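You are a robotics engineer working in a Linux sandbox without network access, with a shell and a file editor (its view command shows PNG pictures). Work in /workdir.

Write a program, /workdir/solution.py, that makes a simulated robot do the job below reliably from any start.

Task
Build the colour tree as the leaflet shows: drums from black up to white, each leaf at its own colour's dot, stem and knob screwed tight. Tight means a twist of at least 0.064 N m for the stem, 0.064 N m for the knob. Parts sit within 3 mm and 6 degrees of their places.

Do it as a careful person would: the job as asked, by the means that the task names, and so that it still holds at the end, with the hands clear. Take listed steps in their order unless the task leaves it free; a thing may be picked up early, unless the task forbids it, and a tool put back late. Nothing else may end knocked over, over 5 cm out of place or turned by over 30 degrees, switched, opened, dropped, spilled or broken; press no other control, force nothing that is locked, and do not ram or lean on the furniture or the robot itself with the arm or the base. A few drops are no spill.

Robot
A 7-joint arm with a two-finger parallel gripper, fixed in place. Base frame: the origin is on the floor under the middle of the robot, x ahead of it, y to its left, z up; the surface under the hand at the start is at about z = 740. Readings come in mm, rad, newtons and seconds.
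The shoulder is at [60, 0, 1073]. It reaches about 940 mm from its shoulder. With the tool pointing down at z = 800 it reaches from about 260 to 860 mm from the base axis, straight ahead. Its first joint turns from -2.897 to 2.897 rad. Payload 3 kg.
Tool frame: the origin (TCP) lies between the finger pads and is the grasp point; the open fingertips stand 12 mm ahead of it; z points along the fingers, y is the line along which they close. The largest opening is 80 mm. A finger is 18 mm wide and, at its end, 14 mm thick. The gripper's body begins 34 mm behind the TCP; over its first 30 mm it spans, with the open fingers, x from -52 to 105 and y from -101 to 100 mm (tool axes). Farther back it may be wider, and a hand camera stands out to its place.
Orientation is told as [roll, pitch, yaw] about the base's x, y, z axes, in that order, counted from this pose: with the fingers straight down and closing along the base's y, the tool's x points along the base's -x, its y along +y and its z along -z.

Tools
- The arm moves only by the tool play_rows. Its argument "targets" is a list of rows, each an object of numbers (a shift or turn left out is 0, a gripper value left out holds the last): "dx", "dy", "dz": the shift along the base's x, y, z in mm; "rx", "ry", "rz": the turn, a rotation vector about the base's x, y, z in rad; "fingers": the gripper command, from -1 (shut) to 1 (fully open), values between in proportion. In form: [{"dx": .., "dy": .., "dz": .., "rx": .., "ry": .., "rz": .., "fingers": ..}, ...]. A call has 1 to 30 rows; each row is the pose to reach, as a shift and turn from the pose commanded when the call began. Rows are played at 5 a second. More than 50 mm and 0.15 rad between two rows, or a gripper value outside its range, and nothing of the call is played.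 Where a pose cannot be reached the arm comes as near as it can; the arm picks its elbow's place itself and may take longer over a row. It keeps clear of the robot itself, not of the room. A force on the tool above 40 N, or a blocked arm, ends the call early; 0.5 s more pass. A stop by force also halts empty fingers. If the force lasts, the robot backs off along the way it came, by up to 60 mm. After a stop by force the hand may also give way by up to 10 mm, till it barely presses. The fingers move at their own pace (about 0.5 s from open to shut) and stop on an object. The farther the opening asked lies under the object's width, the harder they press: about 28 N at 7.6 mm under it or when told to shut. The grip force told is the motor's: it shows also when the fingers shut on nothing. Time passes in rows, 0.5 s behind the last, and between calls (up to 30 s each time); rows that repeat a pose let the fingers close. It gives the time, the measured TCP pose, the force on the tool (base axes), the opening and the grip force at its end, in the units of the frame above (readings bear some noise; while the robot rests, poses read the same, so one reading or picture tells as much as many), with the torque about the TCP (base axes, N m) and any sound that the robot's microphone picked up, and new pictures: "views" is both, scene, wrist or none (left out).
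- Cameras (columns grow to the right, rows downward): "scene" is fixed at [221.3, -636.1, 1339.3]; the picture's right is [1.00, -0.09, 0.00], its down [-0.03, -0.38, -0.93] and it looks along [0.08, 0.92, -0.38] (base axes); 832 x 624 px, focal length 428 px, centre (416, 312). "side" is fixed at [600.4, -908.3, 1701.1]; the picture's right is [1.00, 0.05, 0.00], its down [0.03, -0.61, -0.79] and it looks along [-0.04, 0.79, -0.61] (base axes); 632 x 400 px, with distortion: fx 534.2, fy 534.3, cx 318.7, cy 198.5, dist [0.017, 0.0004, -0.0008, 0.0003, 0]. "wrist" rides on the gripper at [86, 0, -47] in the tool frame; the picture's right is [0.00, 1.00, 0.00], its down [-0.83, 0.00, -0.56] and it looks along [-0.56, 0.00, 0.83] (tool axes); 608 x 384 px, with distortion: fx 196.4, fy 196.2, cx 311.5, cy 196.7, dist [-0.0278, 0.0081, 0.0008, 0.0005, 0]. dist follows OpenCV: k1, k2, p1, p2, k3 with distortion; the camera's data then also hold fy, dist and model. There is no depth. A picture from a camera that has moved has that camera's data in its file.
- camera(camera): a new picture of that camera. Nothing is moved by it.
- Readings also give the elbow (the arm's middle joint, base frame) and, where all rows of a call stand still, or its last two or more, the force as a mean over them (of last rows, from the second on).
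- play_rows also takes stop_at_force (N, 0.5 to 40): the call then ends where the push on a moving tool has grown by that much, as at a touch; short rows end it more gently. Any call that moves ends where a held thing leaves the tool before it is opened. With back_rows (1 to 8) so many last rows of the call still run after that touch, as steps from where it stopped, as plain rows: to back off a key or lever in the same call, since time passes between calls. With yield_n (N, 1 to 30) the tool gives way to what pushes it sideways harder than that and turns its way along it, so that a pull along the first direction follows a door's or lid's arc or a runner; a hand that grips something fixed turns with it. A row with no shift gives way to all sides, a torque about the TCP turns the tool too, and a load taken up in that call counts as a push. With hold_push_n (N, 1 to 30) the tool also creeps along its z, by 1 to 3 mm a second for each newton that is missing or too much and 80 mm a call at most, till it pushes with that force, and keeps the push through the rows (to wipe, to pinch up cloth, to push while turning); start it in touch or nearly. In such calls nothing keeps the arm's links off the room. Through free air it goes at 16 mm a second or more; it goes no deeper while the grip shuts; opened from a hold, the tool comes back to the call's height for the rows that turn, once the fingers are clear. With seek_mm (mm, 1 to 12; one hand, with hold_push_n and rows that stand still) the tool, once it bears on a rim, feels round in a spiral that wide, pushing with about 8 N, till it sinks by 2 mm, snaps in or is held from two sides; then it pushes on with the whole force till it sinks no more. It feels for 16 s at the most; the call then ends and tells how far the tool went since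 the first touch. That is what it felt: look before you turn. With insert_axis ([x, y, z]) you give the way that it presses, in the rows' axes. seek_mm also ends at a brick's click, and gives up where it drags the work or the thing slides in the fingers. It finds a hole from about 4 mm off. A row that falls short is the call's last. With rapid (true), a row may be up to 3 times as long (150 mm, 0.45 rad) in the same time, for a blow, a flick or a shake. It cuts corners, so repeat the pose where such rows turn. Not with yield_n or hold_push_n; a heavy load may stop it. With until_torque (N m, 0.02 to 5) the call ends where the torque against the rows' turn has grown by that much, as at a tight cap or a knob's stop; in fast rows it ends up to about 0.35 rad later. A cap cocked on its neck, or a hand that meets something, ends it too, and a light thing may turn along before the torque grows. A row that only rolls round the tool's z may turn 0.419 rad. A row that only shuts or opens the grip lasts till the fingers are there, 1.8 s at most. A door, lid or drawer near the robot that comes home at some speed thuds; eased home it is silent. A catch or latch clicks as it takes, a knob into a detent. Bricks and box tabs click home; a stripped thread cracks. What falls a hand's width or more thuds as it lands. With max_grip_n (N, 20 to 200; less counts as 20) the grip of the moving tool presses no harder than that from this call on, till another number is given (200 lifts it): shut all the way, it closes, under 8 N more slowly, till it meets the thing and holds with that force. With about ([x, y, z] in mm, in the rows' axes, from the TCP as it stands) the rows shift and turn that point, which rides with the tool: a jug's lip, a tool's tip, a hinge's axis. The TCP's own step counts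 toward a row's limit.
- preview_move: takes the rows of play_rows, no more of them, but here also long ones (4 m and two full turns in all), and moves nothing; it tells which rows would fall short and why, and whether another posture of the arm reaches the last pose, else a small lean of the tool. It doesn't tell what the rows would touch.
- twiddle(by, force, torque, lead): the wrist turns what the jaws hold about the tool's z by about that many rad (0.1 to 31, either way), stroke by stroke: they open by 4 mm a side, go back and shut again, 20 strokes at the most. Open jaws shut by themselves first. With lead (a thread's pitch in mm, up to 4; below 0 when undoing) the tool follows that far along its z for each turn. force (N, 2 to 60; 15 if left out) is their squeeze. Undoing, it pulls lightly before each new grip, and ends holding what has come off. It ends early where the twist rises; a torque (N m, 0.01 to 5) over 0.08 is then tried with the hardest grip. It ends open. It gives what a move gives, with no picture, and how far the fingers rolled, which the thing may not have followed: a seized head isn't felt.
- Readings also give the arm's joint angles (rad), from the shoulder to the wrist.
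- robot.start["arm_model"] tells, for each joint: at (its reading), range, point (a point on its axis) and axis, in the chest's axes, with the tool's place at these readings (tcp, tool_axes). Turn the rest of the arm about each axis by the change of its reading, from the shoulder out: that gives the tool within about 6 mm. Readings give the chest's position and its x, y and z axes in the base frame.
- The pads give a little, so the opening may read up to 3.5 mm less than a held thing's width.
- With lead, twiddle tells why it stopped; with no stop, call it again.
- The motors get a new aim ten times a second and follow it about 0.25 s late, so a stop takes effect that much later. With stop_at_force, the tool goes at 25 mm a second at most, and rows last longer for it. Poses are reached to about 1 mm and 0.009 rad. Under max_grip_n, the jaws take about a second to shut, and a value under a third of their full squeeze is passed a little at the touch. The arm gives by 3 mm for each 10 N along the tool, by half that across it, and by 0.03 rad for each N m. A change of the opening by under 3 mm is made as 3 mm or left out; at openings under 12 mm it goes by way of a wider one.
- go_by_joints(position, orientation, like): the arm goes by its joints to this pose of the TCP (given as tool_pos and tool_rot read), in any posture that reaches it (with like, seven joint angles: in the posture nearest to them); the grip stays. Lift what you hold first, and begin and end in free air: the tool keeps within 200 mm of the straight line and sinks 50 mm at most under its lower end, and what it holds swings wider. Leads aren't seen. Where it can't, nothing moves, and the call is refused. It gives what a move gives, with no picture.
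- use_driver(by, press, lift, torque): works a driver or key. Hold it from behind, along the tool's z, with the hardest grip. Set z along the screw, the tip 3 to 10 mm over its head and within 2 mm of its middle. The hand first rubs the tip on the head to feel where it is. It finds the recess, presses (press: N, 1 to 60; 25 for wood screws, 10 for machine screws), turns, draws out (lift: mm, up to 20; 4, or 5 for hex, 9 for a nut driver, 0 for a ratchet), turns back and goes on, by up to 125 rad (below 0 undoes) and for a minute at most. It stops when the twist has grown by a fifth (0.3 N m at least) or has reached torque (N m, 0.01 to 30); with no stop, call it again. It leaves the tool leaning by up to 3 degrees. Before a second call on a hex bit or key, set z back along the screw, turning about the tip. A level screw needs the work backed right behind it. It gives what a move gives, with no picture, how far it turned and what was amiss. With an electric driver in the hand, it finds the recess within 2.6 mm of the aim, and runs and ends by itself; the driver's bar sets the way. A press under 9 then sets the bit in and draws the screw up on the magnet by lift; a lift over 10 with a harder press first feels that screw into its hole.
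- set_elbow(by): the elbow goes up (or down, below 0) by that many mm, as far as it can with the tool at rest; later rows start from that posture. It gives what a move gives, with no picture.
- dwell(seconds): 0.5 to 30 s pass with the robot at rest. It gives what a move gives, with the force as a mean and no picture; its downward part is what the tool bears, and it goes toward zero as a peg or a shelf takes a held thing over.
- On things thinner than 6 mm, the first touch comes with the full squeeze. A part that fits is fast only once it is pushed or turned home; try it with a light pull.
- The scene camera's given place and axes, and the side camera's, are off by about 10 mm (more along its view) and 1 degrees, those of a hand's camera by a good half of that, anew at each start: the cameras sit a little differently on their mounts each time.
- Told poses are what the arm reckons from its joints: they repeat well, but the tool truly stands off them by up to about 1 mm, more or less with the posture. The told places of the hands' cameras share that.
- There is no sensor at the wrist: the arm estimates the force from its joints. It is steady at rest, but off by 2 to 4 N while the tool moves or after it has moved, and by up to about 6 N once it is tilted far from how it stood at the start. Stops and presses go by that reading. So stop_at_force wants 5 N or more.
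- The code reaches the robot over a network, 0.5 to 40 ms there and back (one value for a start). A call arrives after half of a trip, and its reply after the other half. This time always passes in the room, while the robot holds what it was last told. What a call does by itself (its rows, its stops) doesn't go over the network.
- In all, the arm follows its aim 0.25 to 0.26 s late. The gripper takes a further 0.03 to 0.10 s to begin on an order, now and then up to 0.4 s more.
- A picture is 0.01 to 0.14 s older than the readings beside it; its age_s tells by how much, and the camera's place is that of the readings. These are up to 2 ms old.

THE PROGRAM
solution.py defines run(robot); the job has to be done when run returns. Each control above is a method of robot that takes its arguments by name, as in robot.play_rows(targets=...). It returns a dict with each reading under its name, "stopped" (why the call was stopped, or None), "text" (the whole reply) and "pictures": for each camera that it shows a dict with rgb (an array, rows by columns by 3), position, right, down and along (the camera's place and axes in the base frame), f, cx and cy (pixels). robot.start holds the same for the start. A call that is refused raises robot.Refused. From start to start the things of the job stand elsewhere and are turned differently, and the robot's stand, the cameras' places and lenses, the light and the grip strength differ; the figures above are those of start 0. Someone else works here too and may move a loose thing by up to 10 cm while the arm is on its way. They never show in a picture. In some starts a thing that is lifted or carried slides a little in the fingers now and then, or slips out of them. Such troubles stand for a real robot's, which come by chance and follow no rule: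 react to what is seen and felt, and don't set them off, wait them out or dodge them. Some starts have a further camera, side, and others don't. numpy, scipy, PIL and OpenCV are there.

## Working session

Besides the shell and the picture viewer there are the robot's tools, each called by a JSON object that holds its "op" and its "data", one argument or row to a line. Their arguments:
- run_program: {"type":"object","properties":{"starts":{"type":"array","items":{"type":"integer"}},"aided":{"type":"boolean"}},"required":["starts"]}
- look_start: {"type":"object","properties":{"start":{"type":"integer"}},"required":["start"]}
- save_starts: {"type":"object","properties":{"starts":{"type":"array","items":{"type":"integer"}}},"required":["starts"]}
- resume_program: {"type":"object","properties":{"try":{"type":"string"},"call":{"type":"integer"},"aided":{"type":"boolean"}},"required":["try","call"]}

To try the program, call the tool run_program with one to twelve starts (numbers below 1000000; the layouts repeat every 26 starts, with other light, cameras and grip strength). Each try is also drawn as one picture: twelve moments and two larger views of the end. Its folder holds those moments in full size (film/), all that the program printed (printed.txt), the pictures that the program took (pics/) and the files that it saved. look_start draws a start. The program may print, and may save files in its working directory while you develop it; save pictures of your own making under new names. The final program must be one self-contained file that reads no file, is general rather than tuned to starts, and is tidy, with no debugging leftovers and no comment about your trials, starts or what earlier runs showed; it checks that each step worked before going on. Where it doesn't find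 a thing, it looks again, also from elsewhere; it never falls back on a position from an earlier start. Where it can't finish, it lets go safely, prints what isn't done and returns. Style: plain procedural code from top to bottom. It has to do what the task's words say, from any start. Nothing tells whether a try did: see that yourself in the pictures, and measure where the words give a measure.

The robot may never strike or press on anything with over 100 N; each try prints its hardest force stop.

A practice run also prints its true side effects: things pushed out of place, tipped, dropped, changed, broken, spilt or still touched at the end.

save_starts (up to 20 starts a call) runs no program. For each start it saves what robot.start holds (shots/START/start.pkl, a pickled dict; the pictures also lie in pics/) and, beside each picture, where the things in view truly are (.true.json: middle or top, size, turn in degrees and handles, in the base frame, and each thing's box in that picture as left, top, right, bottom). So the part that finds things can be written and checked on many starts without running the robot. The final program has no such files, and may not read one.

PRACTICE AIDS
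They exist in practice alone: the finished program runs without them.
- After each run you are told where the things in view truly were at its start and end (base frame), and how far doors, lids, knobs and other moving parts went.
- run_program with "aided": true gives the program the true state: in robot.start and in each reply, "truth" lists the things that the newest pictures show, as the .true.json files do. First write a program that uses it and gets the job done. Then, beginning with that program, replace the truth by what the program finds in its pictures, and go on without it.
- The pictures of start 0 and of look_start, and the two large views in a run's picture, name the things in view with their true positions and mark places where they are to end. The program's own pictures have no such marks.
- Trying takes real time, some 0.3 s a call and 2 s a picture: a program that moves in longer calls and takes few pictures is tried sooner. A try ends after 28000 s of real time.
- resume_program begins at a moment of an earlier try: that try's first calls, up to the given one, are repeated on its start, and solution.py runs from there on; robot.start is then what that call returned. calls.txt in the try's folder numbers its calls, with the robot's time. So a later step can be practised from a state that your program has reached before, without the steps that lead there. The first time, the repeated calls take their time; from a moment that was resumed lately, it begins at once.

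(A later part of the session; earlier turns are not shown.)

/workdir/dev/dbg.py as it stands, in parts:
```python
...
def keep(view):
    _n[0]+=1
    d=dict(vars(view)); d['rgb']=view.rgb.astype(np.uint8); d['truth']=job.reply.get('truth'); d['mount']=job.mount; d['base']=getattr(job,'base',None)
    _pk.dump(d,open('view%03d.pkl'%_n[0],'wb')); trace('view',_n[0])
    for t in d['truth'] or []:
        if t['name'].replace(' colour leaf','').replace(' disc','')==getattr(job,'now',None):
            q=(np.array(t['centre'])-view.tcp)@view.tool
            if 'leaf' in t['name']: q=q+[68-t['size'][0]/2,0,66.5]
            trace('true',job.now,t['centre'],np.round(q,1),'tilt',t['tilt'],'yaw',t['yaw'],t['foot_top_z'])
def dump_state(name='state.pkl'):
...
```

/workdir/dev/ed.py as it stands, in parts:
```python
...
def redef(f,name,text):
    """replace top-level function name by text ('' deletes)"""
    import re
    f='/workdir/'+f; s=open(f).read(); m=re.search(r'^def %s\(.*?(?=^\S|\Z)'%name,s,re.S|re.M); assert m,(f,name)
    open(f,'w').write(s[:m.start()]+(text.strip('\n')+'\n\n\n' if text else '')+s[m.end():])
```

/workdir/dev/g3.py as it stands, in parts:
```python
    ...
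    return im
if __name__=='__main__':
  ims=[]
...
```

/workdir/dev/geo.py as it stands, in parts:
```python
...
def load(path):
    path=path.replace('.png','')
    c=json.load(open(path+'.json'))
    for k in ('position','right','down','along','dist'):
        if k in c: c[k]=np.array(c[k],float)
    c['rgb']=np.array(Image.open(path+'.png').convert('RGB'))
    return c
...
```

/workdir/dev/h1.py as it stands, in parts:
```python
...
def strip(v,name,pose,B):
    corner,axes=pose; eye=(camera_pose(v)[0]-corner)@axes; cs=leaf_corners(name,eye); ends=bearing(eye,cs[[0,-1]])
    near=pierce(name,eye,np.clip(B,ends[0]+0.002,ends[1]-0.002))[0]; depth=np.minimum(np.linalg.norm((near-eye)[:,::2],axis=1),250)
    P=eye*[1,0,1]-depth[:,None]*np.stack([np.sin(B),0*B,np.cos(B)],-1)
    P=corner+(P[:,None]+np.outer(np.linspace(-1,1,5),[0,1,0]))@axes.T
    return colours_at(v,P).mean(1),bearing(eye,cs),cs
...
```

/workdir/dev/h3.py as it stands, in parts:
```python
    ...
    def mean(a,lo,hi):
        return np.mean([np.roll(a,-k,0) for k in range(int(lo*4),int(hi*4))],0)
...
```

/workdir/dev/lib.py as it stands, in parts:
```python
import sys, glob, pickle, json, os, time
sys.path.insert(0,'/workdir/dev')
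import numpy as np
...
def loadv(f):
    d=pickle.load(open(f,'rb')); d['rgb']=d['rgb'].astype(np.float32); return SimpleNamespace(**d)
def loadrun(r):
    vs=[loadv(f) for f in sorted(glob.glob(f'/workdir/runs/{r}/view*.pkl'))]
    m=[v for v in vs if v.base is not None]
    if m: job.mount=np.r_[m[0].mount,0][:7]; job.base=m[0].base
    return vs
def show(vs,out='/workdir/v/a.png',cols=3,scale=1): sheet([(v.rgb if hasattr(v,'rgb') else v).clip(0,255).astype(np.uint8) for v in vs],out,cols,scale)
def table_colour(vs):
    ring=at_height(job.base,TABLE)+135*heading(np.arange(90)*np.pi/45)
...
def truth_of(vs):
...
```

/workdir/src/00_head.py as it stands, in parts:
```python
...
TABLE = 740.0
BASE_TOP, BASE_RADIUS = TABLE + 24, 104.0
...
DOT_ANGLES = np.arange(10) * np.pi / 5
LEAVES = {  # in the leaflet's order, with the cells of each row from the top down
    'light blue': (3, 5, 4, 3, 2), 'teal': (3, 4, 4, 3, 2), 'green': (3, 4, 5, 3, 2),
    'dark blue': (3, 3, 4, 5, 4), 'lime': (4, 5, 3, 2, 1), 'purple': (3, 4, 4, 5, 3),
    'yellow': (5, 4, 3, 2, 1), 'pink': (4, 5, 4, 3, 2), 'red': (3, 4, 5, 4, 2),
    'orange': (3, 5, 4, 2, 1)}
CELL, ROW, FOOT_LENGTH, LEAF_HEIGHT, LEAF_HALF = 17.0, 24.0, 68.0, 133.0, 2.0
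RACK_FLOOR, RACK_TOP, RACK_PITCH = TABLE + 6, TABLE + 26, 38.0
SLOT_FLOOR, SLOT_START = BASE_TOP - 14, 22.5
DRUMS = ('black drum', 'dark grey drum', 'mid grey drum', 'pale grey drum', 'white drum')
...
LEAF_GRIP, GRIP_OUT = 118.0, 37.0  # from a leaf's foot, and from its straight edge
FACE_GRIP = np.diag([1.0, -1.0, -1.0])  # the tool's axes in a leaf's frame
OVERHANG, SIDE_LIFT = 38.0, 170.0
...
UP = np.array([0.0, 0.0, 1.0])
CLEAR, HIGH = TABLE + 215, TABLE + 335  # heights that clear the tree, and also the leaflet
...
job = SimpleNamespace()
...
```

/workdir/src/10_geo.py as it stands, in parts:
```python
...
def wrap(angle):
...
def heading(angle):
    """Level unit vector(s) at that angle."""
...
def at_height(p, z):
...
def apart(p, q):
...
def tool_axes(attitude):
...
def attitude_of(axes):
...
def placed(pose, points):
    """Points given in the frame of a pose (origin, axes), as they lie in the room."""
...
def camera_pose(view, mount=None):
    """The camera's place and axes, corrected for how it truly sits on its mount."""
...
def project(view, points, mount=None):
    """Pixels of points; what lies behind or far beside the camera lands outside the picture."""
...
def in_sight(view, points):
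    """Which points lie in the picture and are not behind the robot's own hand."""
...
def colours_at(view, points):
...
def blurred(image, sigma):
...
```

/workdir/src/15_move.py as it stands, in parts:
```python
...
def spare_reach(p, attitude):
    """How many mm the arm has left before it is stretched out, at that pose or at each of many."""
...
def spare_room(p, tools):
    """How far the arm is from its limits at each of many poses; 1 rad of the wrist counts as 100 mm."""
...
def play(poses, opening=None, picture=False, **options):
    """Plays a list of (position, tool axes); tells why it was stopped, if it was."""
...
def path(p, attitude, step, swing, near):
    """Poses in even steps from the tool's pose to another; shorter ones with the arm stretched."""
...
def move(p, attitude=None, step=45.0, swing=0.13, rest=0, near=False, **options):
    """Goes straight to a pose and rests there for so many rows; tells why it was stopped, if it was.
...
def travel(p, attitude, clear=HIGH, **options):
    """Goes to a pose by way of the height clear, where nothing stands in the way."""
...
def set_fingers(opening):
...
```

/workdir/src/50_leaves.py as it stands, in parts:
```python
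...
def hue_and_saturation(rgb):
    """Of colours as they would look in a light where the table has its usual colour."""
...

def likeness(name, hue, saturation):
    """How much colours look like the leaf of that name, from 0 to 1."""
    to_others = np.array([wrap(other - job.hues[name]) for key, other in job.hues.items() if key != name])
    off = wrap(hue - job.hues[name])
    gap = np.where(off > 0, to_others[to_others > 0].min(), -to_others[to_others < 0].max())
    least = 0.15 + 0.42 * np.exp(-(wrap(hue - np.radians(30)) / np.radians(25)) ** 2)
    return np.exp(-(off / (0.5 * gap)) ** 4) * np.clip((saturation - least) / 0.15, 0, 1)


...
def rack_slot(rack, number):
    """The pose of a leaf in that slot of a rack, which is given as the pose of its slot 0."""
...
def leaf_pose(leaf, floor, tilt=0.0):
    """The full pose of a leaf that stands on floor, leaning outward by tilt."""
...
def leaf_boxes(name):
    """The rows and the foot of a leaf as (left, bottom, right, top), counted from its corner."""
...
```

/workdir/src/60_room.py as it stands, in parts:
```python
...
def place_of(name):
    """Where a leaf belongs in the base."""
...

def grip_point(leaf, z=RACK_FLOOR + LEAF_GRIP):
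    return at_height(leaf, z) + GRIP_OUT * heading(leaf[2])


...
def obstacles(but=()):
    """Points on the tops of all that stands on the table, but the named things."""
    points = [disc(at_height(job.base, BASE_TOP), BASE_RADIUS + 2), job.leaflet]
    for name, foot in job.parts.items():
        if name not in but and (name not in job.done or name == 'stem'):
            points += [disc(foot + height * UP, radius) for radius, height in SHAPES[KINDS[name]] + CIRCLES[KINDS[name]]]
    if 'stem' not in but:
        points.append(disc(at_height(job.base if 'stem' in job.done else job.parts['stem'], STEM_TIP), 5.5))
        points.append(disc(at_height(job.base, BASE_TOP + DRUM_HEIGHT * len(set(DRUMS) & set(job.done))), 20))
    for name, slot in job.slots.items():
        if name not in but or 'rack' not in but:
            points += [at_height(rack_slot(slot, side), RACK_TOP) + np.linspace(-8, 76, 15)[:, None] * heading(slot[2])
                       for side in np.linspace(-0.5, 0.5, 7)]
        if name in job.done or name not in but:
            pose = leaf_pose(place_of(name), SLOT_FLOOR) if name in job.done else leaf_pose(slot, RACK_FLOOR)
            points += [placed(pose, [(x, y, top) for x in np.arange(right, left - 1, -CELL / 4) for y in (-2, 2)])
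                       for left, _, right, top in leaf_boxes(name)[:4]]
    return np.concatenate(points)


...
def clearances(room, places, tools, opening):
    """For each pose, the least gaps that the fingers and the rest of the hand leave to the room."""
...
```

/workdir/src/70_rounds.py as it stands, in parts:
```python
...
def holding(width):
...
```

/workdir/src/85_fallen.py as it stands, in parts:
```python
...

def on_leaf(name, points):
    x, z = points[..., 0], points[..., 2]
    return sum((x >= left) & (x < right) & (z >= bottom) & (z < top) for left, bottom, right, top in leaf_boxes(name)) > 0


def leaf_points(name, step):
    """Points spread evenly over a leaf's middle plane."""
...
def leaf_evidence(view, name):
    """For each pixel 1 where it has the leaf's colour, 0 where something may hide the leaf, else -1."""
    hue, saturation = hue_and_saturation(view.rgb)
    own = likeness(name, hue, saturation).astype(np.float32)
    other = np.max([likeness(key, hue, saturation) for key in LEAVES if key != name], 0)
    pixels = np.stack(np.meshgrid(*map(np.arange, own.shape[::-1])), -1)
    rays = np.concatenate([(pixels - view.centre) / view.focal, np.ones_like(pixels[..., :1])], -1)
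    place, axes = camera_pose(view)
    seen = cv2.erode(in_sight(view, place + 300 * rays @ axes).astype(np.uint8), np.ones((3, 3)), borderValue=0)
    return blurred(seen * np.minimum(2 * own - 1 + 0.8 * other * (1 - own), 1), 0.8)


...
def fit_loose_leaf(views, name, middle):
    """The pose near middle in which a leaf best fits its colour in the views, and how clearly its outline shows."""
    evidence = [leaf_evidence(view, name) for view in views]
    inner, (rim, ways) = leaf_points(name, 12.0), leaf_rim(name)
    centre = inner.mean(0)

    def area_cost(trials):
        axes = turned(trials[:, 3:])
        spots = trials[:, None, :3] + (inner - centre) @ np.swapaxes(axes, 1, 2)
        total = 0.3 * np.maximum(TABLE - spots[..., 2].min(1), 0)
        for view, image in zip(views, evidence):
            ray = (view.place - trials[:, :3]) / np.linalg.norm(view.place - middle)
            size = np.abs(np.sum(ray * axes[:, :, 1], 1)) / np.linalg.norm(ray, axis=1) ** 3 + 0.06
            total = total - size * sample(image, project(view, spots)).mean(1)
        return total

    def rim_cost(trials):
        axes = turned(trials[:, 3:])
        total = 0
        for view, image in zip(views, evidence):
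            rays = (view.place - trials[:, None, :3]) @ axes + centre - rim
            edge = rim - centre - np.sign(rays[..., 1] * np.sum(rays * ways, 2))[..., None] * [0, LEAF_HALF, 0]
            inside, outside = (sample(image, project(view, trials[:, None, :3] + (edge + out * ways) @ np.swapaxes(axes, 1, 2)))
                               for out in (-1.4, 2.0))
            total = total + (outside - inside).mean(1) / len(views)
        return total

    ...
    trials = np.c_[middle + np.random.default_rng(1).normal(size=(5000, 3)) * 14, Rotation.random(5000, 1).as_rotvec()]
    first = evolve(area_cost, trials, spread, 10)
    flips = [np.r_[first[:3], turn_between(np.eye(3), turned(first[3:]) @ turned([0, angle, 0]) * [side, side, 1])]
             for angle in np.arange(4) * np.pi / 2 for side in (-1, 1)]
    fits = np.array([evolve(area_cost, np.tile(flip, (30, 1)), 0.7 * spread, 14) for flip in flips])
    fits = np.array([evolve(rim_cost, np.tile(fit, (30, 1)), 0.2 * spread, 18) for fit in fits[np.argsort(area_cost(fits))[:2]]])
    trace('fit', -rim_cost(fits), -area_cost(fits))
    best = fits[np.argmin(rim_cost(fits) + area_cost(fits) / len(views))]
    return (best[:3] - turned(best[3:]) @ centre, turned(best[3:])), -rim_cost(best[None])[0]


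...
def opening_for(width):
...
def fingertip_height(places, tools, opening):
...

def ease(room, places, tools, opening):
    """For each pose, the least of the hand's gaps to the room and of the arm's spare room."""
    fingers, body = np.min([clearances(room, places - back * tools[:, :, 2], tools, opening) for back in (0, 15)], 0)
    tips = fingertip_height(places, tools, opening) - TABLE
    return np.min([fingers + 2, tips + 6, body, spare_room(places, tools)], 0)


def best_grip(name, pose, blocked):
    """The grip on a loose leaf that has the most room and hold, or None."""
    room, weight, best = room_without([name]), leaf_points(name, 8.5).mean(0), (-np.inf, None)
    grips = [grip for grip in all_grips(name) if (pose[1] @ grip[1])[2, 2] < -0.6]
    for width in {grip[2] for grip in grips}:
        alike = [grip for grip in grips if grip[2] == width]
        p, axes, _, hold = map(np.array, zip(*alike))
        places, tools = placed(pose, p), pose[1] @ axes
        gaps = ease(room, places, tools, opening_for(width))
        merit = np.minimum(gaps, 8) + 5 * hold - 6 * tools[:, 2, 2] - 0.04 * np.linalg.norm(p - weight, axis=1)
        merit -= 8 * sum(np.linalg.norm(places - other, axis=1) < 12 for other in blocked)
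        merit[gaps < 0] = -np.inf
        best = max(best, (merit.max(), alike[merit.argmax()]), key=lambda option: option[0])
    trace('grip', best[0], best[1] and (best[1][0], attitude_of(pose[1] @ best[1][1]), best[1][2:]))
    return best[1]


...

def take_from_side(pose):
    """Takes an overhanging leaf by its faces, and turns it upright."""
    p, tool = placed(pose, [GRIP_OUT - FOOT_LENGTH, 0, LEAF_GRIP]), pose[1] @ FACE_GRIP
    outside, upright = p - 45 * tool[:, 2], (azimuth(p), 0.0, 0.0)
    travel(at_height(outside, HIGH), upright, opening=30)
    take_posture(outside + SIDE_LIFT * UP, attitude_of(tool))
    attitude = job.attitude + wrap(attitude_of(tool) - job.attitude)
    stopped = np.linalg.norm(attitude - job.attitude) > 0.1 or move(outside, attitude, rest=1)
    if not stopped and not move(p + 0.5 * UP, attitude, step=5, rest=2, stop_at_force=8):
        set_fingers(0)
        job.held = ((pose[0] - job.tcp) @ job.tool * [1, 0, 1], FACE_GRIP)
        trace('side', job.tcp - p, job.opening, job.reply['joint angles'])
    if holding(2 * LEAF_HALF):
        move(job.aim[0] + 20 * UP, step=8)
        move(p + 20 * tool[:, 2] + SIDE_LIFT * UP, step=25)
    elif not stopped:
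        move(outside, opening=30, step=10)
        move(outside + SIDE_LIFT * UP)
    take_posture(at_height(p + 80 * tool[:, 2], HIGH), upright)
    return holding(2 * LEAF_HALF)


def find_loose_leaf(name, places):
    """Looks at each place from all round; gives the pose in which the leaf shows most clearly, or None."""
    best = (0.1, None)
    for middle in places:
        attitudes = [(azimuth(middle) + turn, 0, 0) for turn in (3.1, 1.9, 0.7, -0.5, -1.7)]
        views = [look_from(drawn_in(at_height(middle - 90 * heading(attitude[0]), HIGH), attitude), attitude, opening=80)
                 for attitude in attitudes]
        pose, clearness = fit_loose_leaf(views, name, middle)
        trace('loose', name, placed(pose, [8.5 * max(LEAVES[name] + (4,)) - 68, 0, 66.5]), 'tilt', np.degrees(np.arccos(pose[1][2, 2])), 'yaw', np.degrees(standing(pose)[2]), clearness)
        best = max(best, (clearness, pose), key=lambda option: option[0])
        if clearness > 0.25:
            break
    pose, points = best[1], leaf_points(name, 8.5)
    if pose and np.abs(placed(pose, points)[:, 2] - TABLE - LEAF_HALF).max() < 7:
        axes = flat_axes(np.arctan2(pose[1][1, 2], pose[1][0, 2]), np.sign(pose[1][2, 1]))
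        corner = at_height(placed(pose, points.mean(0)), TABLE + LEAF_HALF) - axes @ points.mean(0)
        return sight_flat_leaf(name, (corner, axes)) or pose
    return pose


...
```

```bash
cd /workdir && python3 - <<'E'
import sys
sys.path.insert(0,'/workdir/dev'); from ed import *
F='src/85_fallen.py'
redef(F,'take_from_side','''
def swing_down(top, p, tool):
    """Poses from fingers down at top to a pose with the hand level, by the way that is easiest for the wrist."""
    t, attitude = np.linspace(0, 1, 30)[:, None], attitude_of(tool)
    ways = [(top + t * (p - top), tool_axes((1 - t) * [attitude[0] + turn, 0, 0] + t * attitude))
            for turn in np.arange(-12, 13) * np.pi / 12]
    return list(zip(*max(ways, key=lambda way: np.exp(spare_room(*way) / -30).sum() * -1)))


def take_from_side(pose):
    """Takes an overhanging leaf by its faces, and turns it upright."""
    p, tool = placed(pose, [GRIP_OUT - FOOT_LENGTH, 0, LEAF_GRIP]), pose[1] @ FACE_GRIP
    outside = p - 45 * tool[:, 2]
    swing = swing_down(at_height(p + 60 * tool[:, 2], HIGH), p + 20 * tool[:, 2] + SIDE_LIFT * UP, tool)
    if travel(swing[0][0], attitude_of(swing[0][1]), opening=30) or play(swing):
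        return False
    attitude = job.attitude + wrap(attitude_of(tool) - job.attitude)
    stopped = move(outside + 70 * UP, attitude) or move(outside, attitude, step=20, rest=1)
    if not stopped and not move(p + 0.5 * UP, attitude, step=5, rest=2, stop_at_force=8):
        set_fingers(0)
        job.held = ((pose[0] - job.tcp) @ job.tool * [1, 0, 1], FACE_GRIP)
        trace('side', job.tcp - p, job.opening, job.reply['joint angles'])
    if holding(2 * LEAF_HALF):
        move(job.aim[0] + 20 * UP, attitude, step=8)
    elif not stopped:
        move(outside, attitude, opening=30, step=10)
        move(outside + 70 * UP, attitude)
    move(swing[-1][0], attitude, step=25)
    play(swing[::-1])
    return holding(2 * LEAF_HALF)
'''.replace("max(ways, key=lambda way: np.exp(spare_room(*way) / -30).sum() * -1)","min(ways, key=lambda way: np.exp(-spare_room(*way) / 30).sum())"))
redef(F,'ease','''
def ease(room, places, tools, opening):
    """For each pose, how many mm the hand has to spare, up to 8; what the hand or the arm lacks counts against it."""
    fingers, body = np.min([clearances(room, places - back * tools[:, :, 2], tools, opening) for back in (0, 15)], 0)
    tips = fingertip_height(places, tools, opening) - TABLE
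    gaps = np.array([fingers + 2, tips + 6, body, spare_room(places, tools) / 2])
    return np.clip(gaps.min(0), 0, 8) + 2 * np.minimum(gaps, 0).sum(0)
''')
sub(F,'merit[gaps < 0] = -np.inf','merit[gaps < -12] = -np.inf')
sub(F,'merit = np.minimum(gaps, 8) + 5 * hold','merit = gaps + 5 * hold')
sub(F,'''            gaps = ease(room, places, tools, opening_for(width))
            if over_edge:
                gaps = np.minimum(gaps, spare_room(corners + flat @ [0, 0, LEAF_GRIP + 45] + SIDE_LIFT * UP,
                                                   np.tile(flat @ FACE_GRIP, (len(spots), 1, 1))) - 5)
            merit = np.minimum(gaps, 6) - 3 * slant - 100 * (slant > 1.3) + 0.02 * np.minimum(spare_room(places, tools), 150)
''','''            merit = ease(room, places, tools, opening_for(width)) - 3 * slant - 100 * (slant > 1.3)
            merit += 0.03 * np.minimum(spare_reach(places, attitude_of(tools)), 150)
            if over_edge:
                side = np.tile(flat @ FACE_GRIP, (len(spots), 1, 1))
                merit += np.minimum(spare_room(corners + flat @ [0, 0, LEAF_GRIP] + SIDE_LIFT * UP, side) - 15, 0)
''')
sub(F,'''        best = max(best, (clearness, pose), key=lambda option: option[0])
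        if clearness > 0.25:
            break
''','''        if not another_leaf_at(name, pose):
            best = max(best, (clearness, pose), key=lambda option: option[0])
        if best[0] > 0.25:
            break
''')
sub(F,'def find_loose_leaf(','''def another_leaf_at(name, pose):
    """Whether most of a leaf at that pose would lie within another one that stands where it should."""
    points = placed(pose, leaf_points(name, 8.5))
    for other in job.slots.keys() - {name}:
        corner, axes = known_pose(other)
        local = (points - corner) @ axes
        if np.mean(on_leaf(other, local) & (np.abs(local[:, 1]) < 5)) > 0.5:
            return True
    return False


def find_loose_leaf(''')
sub('src/60_room.py','''            pose = leaf_pose(place_of(name), SLOT_FLOOR) if name in job.done else leaf_pose(slot, RACK_FLOOR)
            points += [placed(pose, [''','''            points += [placed(known_pose(name), [''')
sub('src/60_room.py','def grip_point(','''def known_pose(name):
    return leaf_pose(place_of(name), SLOT_FLOOR) if name in job.done else leaf_pose(job.slots[name], RACK_FLOOR)


def grip_point(''')
E
cd dev && cat > g5.py <<'E'
# loose-leaf fits on all recorded searches
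from lib import *
import re, multiprocessing as mp
def cases():
    out=[]
    for r in sorted(os.listdir('/workdir/runs')):
        if r[:3] not in ('031','034','036','037','038'): continue
        last=None; vn=[]
        for l in open('/workdir/runs/%s/log.txt'%r):
            if l.startswith('view'): vn.append(int(l.split()[1]))
            elif l.startswith('loose'):
                name=l[6:l.index('[')].strip(); out.append((r,name,vn[-5:]))
    return out
def one(c):
    r,name,ns=c
    st=pickle.load(open('/workdir/runs/%s/state_stem.pkl'%r,'rb')); vars(job).update(st)
    vs=[loadv('/workdir/runs/%s/view%03d.pkl'%(r,n)) for n in ns]
    t=truth_of(vs).get(name)
    mid=np.mean([v.tcp for v in vs],0)
    if t is None or t['centre'][2]<700 or apart(mid,t['centre'])>110 or np.ptp([v.tcp for v in vs],axis=0).max()<50: return None
    rng=np.random.default_rng(ns[0]); c0=np.array(t['centre'])
    pose,q=fit_loose_leaf(vs,name,c0+rng.normal(size=3)*12)
    z=placed(pose,[[x,y,zz] for l,b,rr,tt in leaf_boxes(name) for x in(l,rr) for zz in(b,tt) for y in(-2,2)])[:,2]
    c=placed(pose,[8.5*max(LEAVES[name]+(4,))-68,0,66.5])
    return (r,name,ns[0],float(apart(c,c0)),float(abs(np.array([z.min(),z.max()])-t['foot_top_z']).max()),float(np.degrees(np.arccos(pose[1][2,2]))-t['tilt']),float(q),t['centre'][2],t['tilt'])
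trace=lambda *a:None
if __name__=='__main__':
    cs=cases(); 
    if os.path.exists('g5_cases.pkl') and len(sys.argv)<2: cs=pickle.load(open('g5_cases.pkl','rb'))
    with mp.Pool(2) as p: res=p.map(one,cs)
    if len(sys.argv)>1:
        seen=set(); keep=[]
        for c,x in zip(cs,res):
            if x and (x[0],x[1],x[7]//6,x[8]//6) not in seen: seen.add((x[0],x[1],x[7]//6,x[8]//6)); keep.append((c,x))
        pickle.dump([c for c,x in keep],open('g5_cases.pkl','wb')); res=[x for c,x in keep]
    for grp in (('yellow','orange'),tuple(n for n in LEAVES if n not in('yellow','orange'))):
        a=np.array([x[3:7] for x in res if x and x[1] in grp]); print(len(a),'xy,z,tilt,q pct50/80',np.percentile(abs(a),[50,80],axis=0).round(2).tolist())
    for x in res:
        if x and (x[3]>5 or x[4]>8 or abs(x[5])>6 or x[6]<0.15): print(x[:3],np.round(x[3:],2))
E
time OMP_NUM_THREADS=1 python3 g5.py new
```

```text
fit [0.792 0.42 ] [3.191 2.335]
fit [0.734 0.435] [4.061 3.353]
fit [0.794 0.422] [3.399 2.383]
fit [0.732 0.438] [3.644 3.012]
fit [0.793 0.424] [3.524 2.494]
fit [0.509 0.212] [2.016 1.416]
fit [0.514 0.215] [1.912 1.338]
fit [0.514 0.218] [1.964 1.325]
fit [0.513 0.214] [2.119 1.521]
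fit [0.515 0.268] [2.048 1.455]
fit [0.519 0.213] [2.046 1.395]
fit [0.515 0.218] [2.353 1.672]
fit [0.896 0.321] [4.842 3.05 ]
fit [0.871 0.319] [4.964 3.662]
fit [0.83  0.307] [4.193 3.272]
fit [0.873 0.872] [4.272 4.273]
fit [0.837 0.289] [4.499 3.558]
fit [0.868 0.319] [4.732 0.994]
fit [0.838 0.294] [4.383 3.463]
fit [0.868 0.318] [3.947 2.878]
fit [0.722 0.425] [4.385 3.487]
fit [0.87  0.442] [4.207 3.195]
fit [0.723 0.173] [ 1.733 -5.102]
fit [0.62  0.163] [ 1.3   -0.067]
fit [0.615 0.162] [ 1.001 -2.2  ]
fit [0.685 0.634] [3.819 4.26 ]
fit [0.681 0.336] [3.346 0.768]
fit [0.347 0.188] [1.689 1.385]
fit [0.925 0.35 ] [4.743 3.616]
fit [0.798 0.463] [4.365 3.462]
fit [0.938 0.512] [4.284 3.268]
fit [0.749 0.446] [4.526 3.468]
fit [0.943 0.519] [4.439 3.395]
fit [0.788 0.449] [4.099 3.101]
fit [0.943 0.513] [4.307 3.286]
fit [0.751 0.44 ] [4.246 3.24 ]
fit [0.934 0.514] [4.63  3.528]
fit [0.498 0.223] [4.305 3.063]
fit [0.502 0.22 ] [3.951 2.841]
fit [0.739 0.207] [4.279 2.051]
fit [0.511 0.179] [ 2.725 -0.957]
fit [0.534 0.3  ] [2.831 1.723]
fit [0.539 0.332] [2.836 2.822]
fit [0.777 0.221] [4.44  1.623]
fit [0.264 0.126] [-0.207 -0.349]
fit [1.04  0.324] [4.621 1.412]
fit [1.    0.315] [4.735 3.471]
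fit [1.053 0.326] [4.455 2.588]
fit [0.905 0.316] [4.674 3.615]
fit [0.956 0.314] [4.114 3.072]
fit [1.053 0.323] [4.677 3.199]
fit [0.237 0.173] [-0.095 -0.205]
fit [0.243 0.175] [-0.045 -0.264]
fit [0.646 0.21 ] [3.768 0.941]
fit [0.677 0.218] [3.716 0.445]
fit [0.705 0.223] [4.19  2.097]
fit [0.686 0.216] [3.625 1.249]
fit [0.708 0.224] [4.308 1.102]
fit [0.677 0.216] [3.634 1.333]
fit [0.706 0.222] [4.055 0.443]
fit [0.674 0.225] [ 4.042 -0.078]
fit [0.335 0.207] [1.109 1.052]
fit [0.875 0.875] [4.017 3.922]
fit [0.874 0.518] [4.32  3.378]
fit [0.872 0.519] [3.472 2.777]
fit [0.866 0.866] [4.207 4.198]
fit [0.877 0.522] [4.228 3.219]
fit [0.876 0.52 ] [3.822 3.183]
fit [0.872 0.522] [4.109 3.234]
fit [0.897 0.293] [4.841 2.775]
fit [0.874 0.873] [4.472 4.475]
fit [0.178 0.089] [-0.912 -1.094]
fit [0.422 0.188] [1.577 1.215]
fit [1.054 0.33 ] [4.534 2.959]
fit [0.391 0.291] [1.099 0.925]
fit [0.452 0.202] [1.513 1.043]
fit [0.225 0.095] [ 0.164 -0.042]
fit [0.655 0.221] [3.844 1.478]
fit [0.386 0.18 ] [ 1.43  -3.339]
fit [0.98  0.322] [4.382 2.834]
fit [0.869 0.297] [4.338 3.239]
fit [0.738 0.307] [4.455 3.491]
fit [0.735 0.313] [4.96  3.842]
fit [0.735 0.735] [4.755 4.751]
fit [0.734 0.309] [4.461 3.467]
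fit [0.737 0.31 ] [4.25  3.323]
fit [0.648 0.228] [3.791 2.118]
fit [0.679 0.22 ] [3.769 1.08 ]
fit [0.684 0.222] [4.008 1.498]
fit [0.687 0.221] [3.883 2.022]
fit [0.738 0.225] [3.753 2.5  ]
fit [0.688 0.222] [3.427 0.845]
fit [0.655 0.321] [3.227 2.021]
fit [0.374 0.237] [0.809 0.741]
fit [0.711 0.241] [4.627 3.148]
fit [0.847 0.219] [4.99  2.122]
fit [0.601 0.564] [4.259 4.222]
fit [0.623 0.621] [4.545 4.557]
fit [0.853 0.853] [4.475 4.612]
fit [0.617 0.326] [4.581 3.253]
fit [0.583 0.206] [4.873 3.556]
fit [0.819 0.223] [4.543 2.74 ]
fit [0.368 0.242] [1.127 1.083]
fit [0.62  0.137] [ 1.041 -1.369]
fit [0.438 0.157] [-1.303 -1.179]
fit [0.557 0.208] [2.879 1.326]
fit [0.519 0.207] [2.673 1.89 ]
fit [0.619 0.135] [ 1.247 -2.229]
fit [0.43  0.252] [1.451 1.081]
fit [1.051 0.339] [4.728 3.292]
fit [0.392 0.163] [1.397 1.047]
fit [0.963 0.504] [4.258 2.535]
fit [0.964 0.513] [4.479 2.678]
fit [0.314 0.198] [1.083 0.798]
fit [0.314 0.197] [1.157 0.846]
fit [0.114 0.082] [0.063 0.004]
fit [0.104 0.091] [0.184 0.1  ]
fit [0.791 0.481] [3.91  3.289]
fit [0.809 0.482] [3.556 2.764]
fit [0.678 0.218] [4.428 2.953]
fit [0.793 0.223] [4.422 2.017]
fit [0.416 0.259] [1.116 0.922]
fit [0.762 0.438] [3.265 2.579]
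fit [0.427 0.225] [1.554 0.225]
fit [0.428 0.224] [1.504 0.12 ]
fit [0.427 0.228] [ 1.601 -0.456]
fit [0.428 0.228] [1.541 0.167]
fit [0.675 0.339] [3.152 1.664]
fit [0.578 0.574] [3.409 3.374]
fit [0.817 0.196] [4.064 2.456]
fit [0.802 0.789] [4.15  4.122]
fit [0.886 0.228] [4.394 1.08 ]
fit [0.76  0.759] [4.145 4.155]
fit [0.876 0.22 ] [4.326 2.151]
fit [0.793 0.787] [4.368 4.346]
fit [0.39 0.24] [1.419 1.353]
fit [0.808 0.439] [3.621 2.494]
fit [0.822 0.446] [3.892 2.913]
fit [0.812 0.454] [3.453 2.65 ]
fit [0.815 0.456] [3.905 2.905]
fit [0.808 0.44 ] [3.816 2.714]
fit [0.814 0.441] [3.666 2.739]
fit [0.814 0.442] [3.996 2.983]
fit [0.629 0.272] [3.108 2.276]
fit [0.092 0.072] [-1.986 -4.145]
fit [0.074 0.084] [-3.027 -4.729]
fit [0.32  0.169] [1.302 1.003]
fit [0.9   0.314] [4.754 3.518]
fit [0.218 0.204] [0.568 0.566]
fit [0.217 0.208] [0.493 0.487]
fit [0.183 0.09 ] [-1.153 -0.125]
fit [0.655 0.216] [3.702 1.406]
fit [0.485 0.17 ] [2.523 1.442]
fit [0.712 0.331] [4.089 1.899]
fit [0.47  0.286] [1.639 1.376]
fit [0.269 0.134] [-0.251 -0.394]
fit [1.067 0.326] [4.755 3.277]
fit [0.656 0.209] [3.348 0.146]
fit [0.718 0.201] [3.934 2.006]
fit [0.648 0.627] [0.492 1.691]
fit [0.651 0.321] [-0.15  -1.706]
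fit [0.655 0.331] [ 0.304 -1.373]
fit [0.452 0.261] [1.683 1.424]
fit [0.423 0.301] [1.265 0.967]
fit [0.487 0.307] [1.463 1.049]
fit [0.482 0.332] [1.324 0.932]
fit [0.479 0.332] [1.497 1.061]
fit [0.222 0.122] [0.82 0.37]
fit [0.664 0.665] [3.681 3.679]
fit [0.705 0.217] [4.419 1.783]
fit [0.714 0.389] [3.467 2.868]
fit [0.376 0.26 ] [1.316 0.102]
14 xy,z,tilt,q pct50/80 [[1.48, 4.19, 0.84, 0.57], [2.85, 9.86, 1.84, 0.69]]
72 xy,z,tilt,q pct50/80 [[0.75, 1.83, 0.56, 0.68], [1.05, 3.17, 1.08, 0.87]]
('031_start2', 'lime', 265) [  1.4    8.67   0.85   0.62 757.    85.  ]
('031_start3', 'green', 115) [ 34.83  14.44 134.53   0.11 813.     0.  ]
('031_start3', 'yellow', 213) [  0.37  10.32   1.34   0.43 800.   107.  ]
('031_start3', 'orange', 364) [  3.61   9.56  -3.47   0.5  761.   106.  ]
('031_start4', 'yellow', 512) [ 49.82  87.22  64.97   0.09 757.   103.  ]
('031_start4', 'orange', 612) [ 16.47  46.03  -0.75   0.09 757.   103.  ]
real	5m41.331s
user	9m58.171s
sys	0m17.020s
```

```bash
cd /workdir/dev && sed -i 's/^trace=lambda \*a:None/import lib; lib.trace=lambda *a:None/' g5.py && python3 - <<'E'
from lib import *
r='031_start4'; vars(job).update(pickle.load(open('/workdir/runs/%s/state_stem.pkl'%r,'rb')))
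ims=[];ev=[]
for name,n in (('yellow',512),('orange',612)):
  for k in (0,2):
    v=loadv('/workdir/runs/%s/view%03d.pkl'%(r,n+k)); t=truth_of([v])[name]
    c=project(v,np.array(t['centre'])).astype(int); x=np.clip(c[0]-60,0,488); y=np.clip(c[1]-60,0,264)
    im=(255*(v.rgb/255)**.7); e=np.repeat(127*(1+leaf_evidence(v,name))[...,None],3,2)
    ims.append(cv2.resize(im[y:y+120,x:x+120],None,fx=2,fy=2)); ev.append(cv2.resize(e[y:y+120,x:x+120],None,fx=2,fy=2))
show(ims+ev,cols=4); print(job.table_colour,{k:round(float(np.degrees(h))) for k,h in job.hues.items()})
E
```

```text
[135.328  99.922  63.453] {'green': 133, 'teal': 185, 'light blue': 208, 'dark blue': 231, 'purple': 274, 'pink': 333, 'red': 7, 'orange': 25, 'yellow': 46, 'lime': 71}
```

View /workdir/v/a.png

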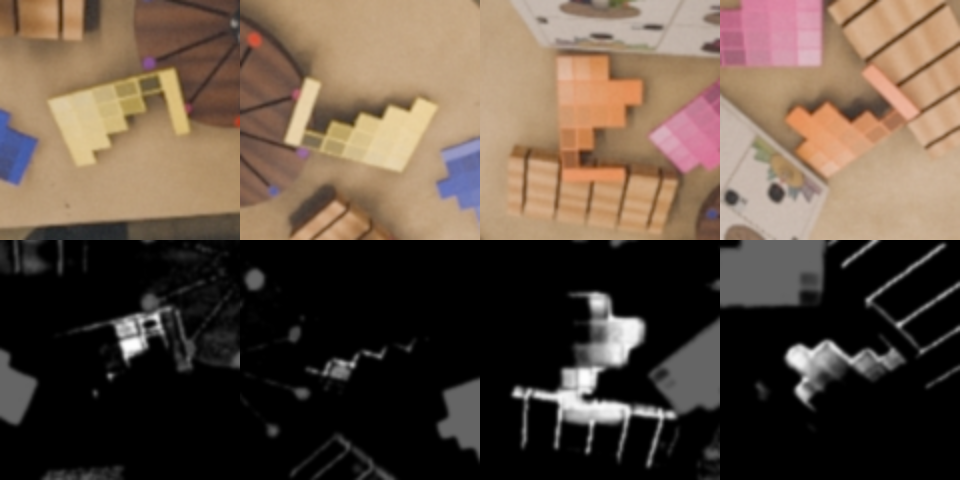

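```bash
cd /workdir/dev && cat > g6.py <<'E'
from g5 import *
import lib
def make(width,dark,lam):
    def leaf_evidence(view,name):
        hue,sat=hue_and_saturation(view.rgb)
        own=likeness(name,hue,sat)
        light=view.rgb.max(2)/job.table_colour.max()
        boost=0.42*(np.exp(-(wrap(hue-np.radians(30))/np.radians(25))**2)-np.exp(-(wrap(hue-np.radians(31))/np.radians(width))**2))*np.clip((light-dark)/0.2,0,1)
        own=likeness(name,hue,sat+boost).astype(np.float32)
        other=np.max([likeness(key,hue,sat) for key in LEAVES if key!=name],0)
        pixels=np.stack(np.meshgrid(*map(np.arange,own.shape[::-1])),-1)
        rays=np.concatenate([(pixels-view.centre)/view.focal,np.ones_like(pixels[...,:1])],-1)
        place,axes=camera_pose(view)
        seen=cv2.erode(in_sight(view,place+300*rays@axes).astype(np.uint8),np.ones((3,3)),borderValue=0)
        return blurred(seen*np.minimum(2*own-1+0.8*other*(1-own),1),0.8)
    return leaf_evidence
def two(a):
    lib.leaf_evidence=make(*a[0]); return one(a[1])
if __name__=='__main__':
    cs=[c for c in pickle.load(open('g5_cases.pkl','rb')) if c[1] in('yellow','orange')]
    for var in eval(sys.argv[1]):
        with mp.Pool(2) as p: res=p.map(two,[(var,c) for c in cs])
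        print(var,' '.join('%s%.0f/%.0f/%.1f'%(x[1][0],x[3],x[4],x[6]) for x in res))
E
time OMP_NUM_THREADS=1 python3 g6.py "[(25,0,0),(9,0,0),(9,0.8,0),(13,0,0),(7,0.9,0),(11,0.6,0)]"
```

```text
(25, 0, 0) y0/0/0.5 o1/4/0.7 o2/4/0.6 y0/10/0.4 y2/4/0.7 y1/4/0.6 o4/10/0.5 o2/2/0.7 y0/3/0.6 y50/87/0.1 o17/46/0.1 y0/2/0.7 y10/56/0.3 y1/7/0.4
(9, 0, 0) y0/0/0.5 o1/2/0.8 o3/5/0.6 y1/10/0.4 y3/9/0.6 y2/9/0.6 o6/3/0.4 o4/10/0.6 y0/3/0.6 y1/1/0.6 o2/24/0.5 y1/4/0.7 y2/6/0.8 y2/9/0.4
(9, 0.8, 0) y0/1/0.5 o1/2/0.8 o3/5/0.6 y0/10/0.4 y3/9/0.6 y2/9/0.6 o4/11/0.4 o4/10/0.6 y0/3/0.6 y1/2/0.6 o1/19/0.5 y0/5/0.7 y2/7/0.8 y2/8/0.4
(13, 0, 0) y0/0/0.5 o1/2/0.8 o2/5/0.6 y1/10/0.4 y2/4/0.7 y0/6/0.6 o5/10/0.4 o3/4/0.6 y0/3/0.6 y12/84/0.1 o1/21/0.5 y0/3/0.7 y1/4/0.8 y1/8/0.4
(7, 0.9, 0) y0/0/0.5 o1/5/0.7 o3/5/0.6 y1/10/0.4 y3/10/0.6 y2/10/0.6 o4/10/0.4 o3/10/0.6 y0/3/0.6 y2/1/0.7 o0/18/0.5 y0/4/0.7 y1/7/0.8 y2/8/0.4
(11, 0.6, 0) y0/0/0.5 o1/3/0.8 o3/5/0.6 y0/10/0.4 y3/7/0.6 y1/8/0.6 o5/12/0.4 o4/9/0.6 y0/3/0.6 y1/5/0.5 o3/9/0.4 y0/4/0.7 y1/5/0.8 y1/8/0.4
real	3m7.764s
user	5m17.869s
sys	0m6.945s
```

```bash
cd /workdir && python3 - <<'E'
import sys
sys.path.insert(0,'/workdir/dev'); from ed import *
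L='src/50_leaves.py'; F='src/85_fallen.py'
sub(L,'''def likeness(name, hue, saturation):
    """How much colours look like the leaf of that name, from 0 to 1."""''','''def likeness(name, hue, saturation, wood=0.44):
    """How much colours look like the leaf of that name, from 0 to 1. Hues within wood of the table's must be vivid."""''')
sub(L,'(wrap(hue - np.radians(30)) / np.radians(25))','(wrap(hue - 0.53) / wood)')
sub(F,'own = likeness(name, hue, saturation)','own = likeness(name, hue, saturation, WOOD)')
sub(F,'''    evidence = [leaf_evidence(view, name) for view in views]
''','''    evidence = [leaf_evidence(view, name) for view in views]
    layered = [np.dstack([image, np.log(view.rgb + 12)]) for view, image in zip(views, evidence)]
''')
sub(F,'''        for view, image in zip(views, evidence):
            rays =''','''        for view, image in zip(views, layered):
            rays =''')
sub(F,'''                               for out in (-1.4, 2.0))
            total = total + (outside - inside).mean(1) / len(views)''','''                               for out in (-1.4, 1.7))
            step = np.linalg.norm((inside - outside)[..., 1:], axis=2)
            total = total + ((outside - inside)[..., 0] - LAM * (step / (step + 0.25) - 0.3)).mean(1) / len(views)''')
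sub(F,'def on_leaf(','WOOD,LAM=0.19,1\ndef on_leaf(')
E
cd dev && cat > g6.py <<'E'
from g5 import *
import lib
def two(a):
    lib.WOOD,lib.LAM=a[0]; return one(a[1])
if __name__=='__main__':
    cs=[c for c in pickle.load(open('g5_cases.pkl','rb')) if c[1] in('yellow','orange')]
    for var in eval(sys.argv[1]):
        with mp.Pool(2) as p: res=p.map(two,[(var,c) for c in cs])
        print(var,' '.join('%s%.0f/%.0f/%.1f'%(x[1][0],x[3],x[4],x[6]) for x in res))
E
time OMP_NUM_THREADS=1 python3 g6.py "[(0.19,1),(0.19,3),(0.16,2),(0.19,8)]"
```

```text
(0.19, 1) y0/0/0.7 o1/2/0.9 o2/4/0.8 y0/11/0.5 y1/4/0.8 y2/6/0.8 o3/5/0.6 o3/4/0.7 y0/3/0.8 y1/0/0.9 o2/2/0.6 y1/3/0.9 y1/4/1.0 y2/6/0.4
(0.19, 3) y0/0/1.0 o1/3/1.3 o2/5/1.4 y0/12/0.7 y1/3/1.3 y1/3/1.5 o1/6/1.1 o1/1/1.2 y1/1/1.4 y1/1/1.7 o1/2/1.3 y1/2/1.4 y1/4/1.6 y1/5/0.6
(0.16, 2) y0/0/0.8 o1/2/1.1 o2/5/1.1 y0/12/0.5 y1/4/1.0 y0/3/1.1 o1/9/0.8 o1/2/0.9 y0/2/1.1 y1/1/1.4 o1/2/0.9 y1/2/1.1 y1/4/1.3 y1/5/0.5
(0.19, 8) y0/1/1.9 o1/4/2.4 o1/5/2.8 y0/13/1.2 y1/2/2.6 y1/2/3.1 o0/5/2.4 o1/1/2.3 y1/1/2.8 y1/2/3.8 o1/2/3.0 y1/2/2.8 y1/3/3.1 y1/4/1.1
real	1m59.861s
user	3m26.245s
sys	0m4.417s
```

```bash
cd /workdir && python3 - <<'E'
import sys
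sys.path.insert(0,'/workdir/dev'); from ed import *
F='src/85_fallen.py'
sub(F,'WOOD,LAM=0.19,1\n',''); sub(F,'saturation, WOOD)','saturation, 0.19)')
sub(F,'def rim_cost(trials):','def rim_cost(trials, sharpness=3.0):')
sub(F,'LAM * (step / (step + 0.25) - 0.3))','sharpness * step / (step + 0.25))')
sub(F,'-rim_cost(best[None])[0]','-rim_cost(best[None], 0)[0]')
E
python3 - <<'E'
import glob,re,collections
n=0
for r in sorted(glob.glob('/workdir/runs/0*')):
    try: L=open(r+'/log.txt').read().split('\n')
    except: continue
    if int(r[14:17]) in range(26,36) and int(r[14:17]) not in (31,34): continue
    name=None; out=[]; parts=0; last=None
    for i,l in enumerate(L):
        if l.startswith('====='): name=' '.join(l.split()[1:-1]); parts+=1
        elif 'left the tool' in l and name:
            z=re.search(r'\[([^\]]*)\]',l)[1].split()
            after=next((x for x in L[i:] if x.startswith('true '+name)),'')
            m=re.search(r'\[([^\]]*)\] \[[^\]]*\] tilt (\S+)',after)
            out.append('%s@z%.0f->%s'%(name,float(z[2]),m and (m[1].split(',')[2].strip()+'/t'+m[2])))
        elif l.startswith('slid') and abs(float(l.split()[-1]))>2.5: out.append('s')
    n+=parts
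    if out: print(r[14:],parts,' '.join(out))
print(n/18)
E
```

```text
021_start12 9 green@z902->813.0/t0
021_start7 12 purple@z961->829.0/t18
022_start1 10 dark grey drum@z783->752.0/t0
022_start11 18 s s s s s
022_start12 18 s s
022_start8 18 s s s s
023_start1 9 s s
023_start13 18 pink@z902->813.0/t1 s
023_start15 16 s s
023_start17 17 s crown@z956->747.0/t0
023_start6 18 dark grey drum@z926->752.0/t0 s s s
024_start0 18 green@z902->813.0/t1 s s s s
024_start1 18 teal@z902->813.0/t1 red@z902->813.0/t0
024_start14 18 s
024_start17 2 black drum@z965->776.0/t0
024_start19 10 dark blue@z916->761.0/t75
024_start25 18 s s s
024_start29 18 s s s s s
024_start30 10 s dark blue@z1036->758.0/t103
024_start7 18 s s s
025_start17 18 s
025_start19 12 purple@z958->831.0/t21
025_start21 15 red@z978->742.0/t90
025_start29 18 crown@z954->747.0/t0
025_start30 18 s
025_start60 8 black drum@z926->754.0/t174 black drum@z964->752.0/t0
025_start62 18 s crown@z783->747.0/t0
025_start63 18 white drum@z954->752.0/t0 purple@z892->813.0/t0
025_start68 18 pale grey drum@z948->752.0/t180
031_start4 16 light blue@z1075->742.0/t90 green@z1075->742.0/t90 purple@z916->742.0/t90
034_start4 16 s s
034_start7 10 white drum@z937->752.0/t0
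034_start9 13 s
48.388888888888886
```

```bash
cd /workdir && grep -h "^slid" runs/02[2-5]*/log.txt runs/03[14]*/log.txt | awk '{k=($2=="stem"||$2=="knob"||$2=="crown")?$2:($3=="drum"||$4=="drum")?"drum":"leaf"; n[k]++; v=$NF; if(v>2||v<-2)b[k]++} END{for(k in n)print k,n[k],b[k]+0}'; cd dev; python3 - <<'E'
from lib import *
import collections
D=collections.defaultdict(list)
for r in sorted(os.listdir('/workdir/runs')):
    if r[:3] not in('025','034'): continue
    st=pickle.load(open('/workdir/runs/%s/state_stem.pkl'%r,'rb')); vars(job).update({k:v for k,v in st.items()})
    ring=heading(np.arange(12)*np.pi/6+.1)
    spots={n:np.concatenate([f+ring*13+24*UP]) for n,f in job.parts.items() if n in DRUMS}
    spots['crown']=job.parts['crown']+ring*26+3.5*UP
    spots['base']=at_height(job.base,BASE_TOP)+75*heading(job.base[2]+DOT_ANGLES+np.pi/10)
    spots['rack']=np.array([at_height(rack_slot(s,.5),RACK_TOP)+72*heading(s[2]) for s in job.slots.values()])
    spots['near']=np.concatenate([f+ring[::3]*27 for n,f in job.parts.items() if n in DRUMS])
    for v in job.views:
        for n,p in spots.items():
            ok=in_sight(v,p)&((v.place[2]-p[:,2])>1.5*np.linalg.norm((v.place-p)[:,:2],axis=1))
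            if ok.any():
                l=np.log((colours_at(v,p[ok])+3)/(job.table_colour+3)); D[n]+=list(np.c_[l[:,2]-l[:,0],l[:,1]-l[:,0],l[:,0]])
for n,a in D.items(): print('%-16s'%n,np.percentile(a,[5,25,75,95],axis=0).T.round(2).tolist())
E
```

```text
crown 29 1
drum 255 3
leaf 419 44
knob 28 1
stem 51 0
dark grey drum   [[0.5, 0.55, 0.6, 0.63], [0.16, 0.18, 0.21, 0.22], [-0.91, -0.69, -0.51, -0.42]]
base             [[-0.18, -0.05, 0.12, 0.24], [-0.21, -0.16, -0.08, -0.01], [-0.64, -0.48, -0.31, -0.16]]
rack             [[-0.56, -0.32, -0.13, 0.62], [-0.54, -0.19, -0.12, -0.01], [-0.75, -0.45, -0.09, 0.11]]
near             [[-0.04, 0.01, 0.14, 0.56], [-0.02, 0.0, 0.04, 0.2], [-0.65, -0.34, 0.04, 0.23]]
pale grey drum   [[0.52, 0.54, 0.58, 0.62], [0.18, 0.2, 0.22, 0.23], [0.07, 0.15, 0.26, 0.31]]
crown            [[-1.17, -0.55, -0.16, 0.0], [-0.19, -0.15, -0.07, -0.02], [-0.9, -0.74, -0.46, 0.36]]
white drum       [[0.53, 0.56, 0.64, 0.67], [0.18, 0.21, 0.24, 0.25], [0.29, 0.36, 0.52, 0.59]]
mid grey drum    [[0.51, 0.54, 0.56, 0.58], [0.17, 0.18, 0.2, 0.21], [-0.23, -0.12, 0.03, 0.08]]
black drum       [[0.53, 0.61, 0.73, 0.79], [0.19, 0.22, 0.29, 0.34], [-1.51, -1.34, -1.15, -0.98]]
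```

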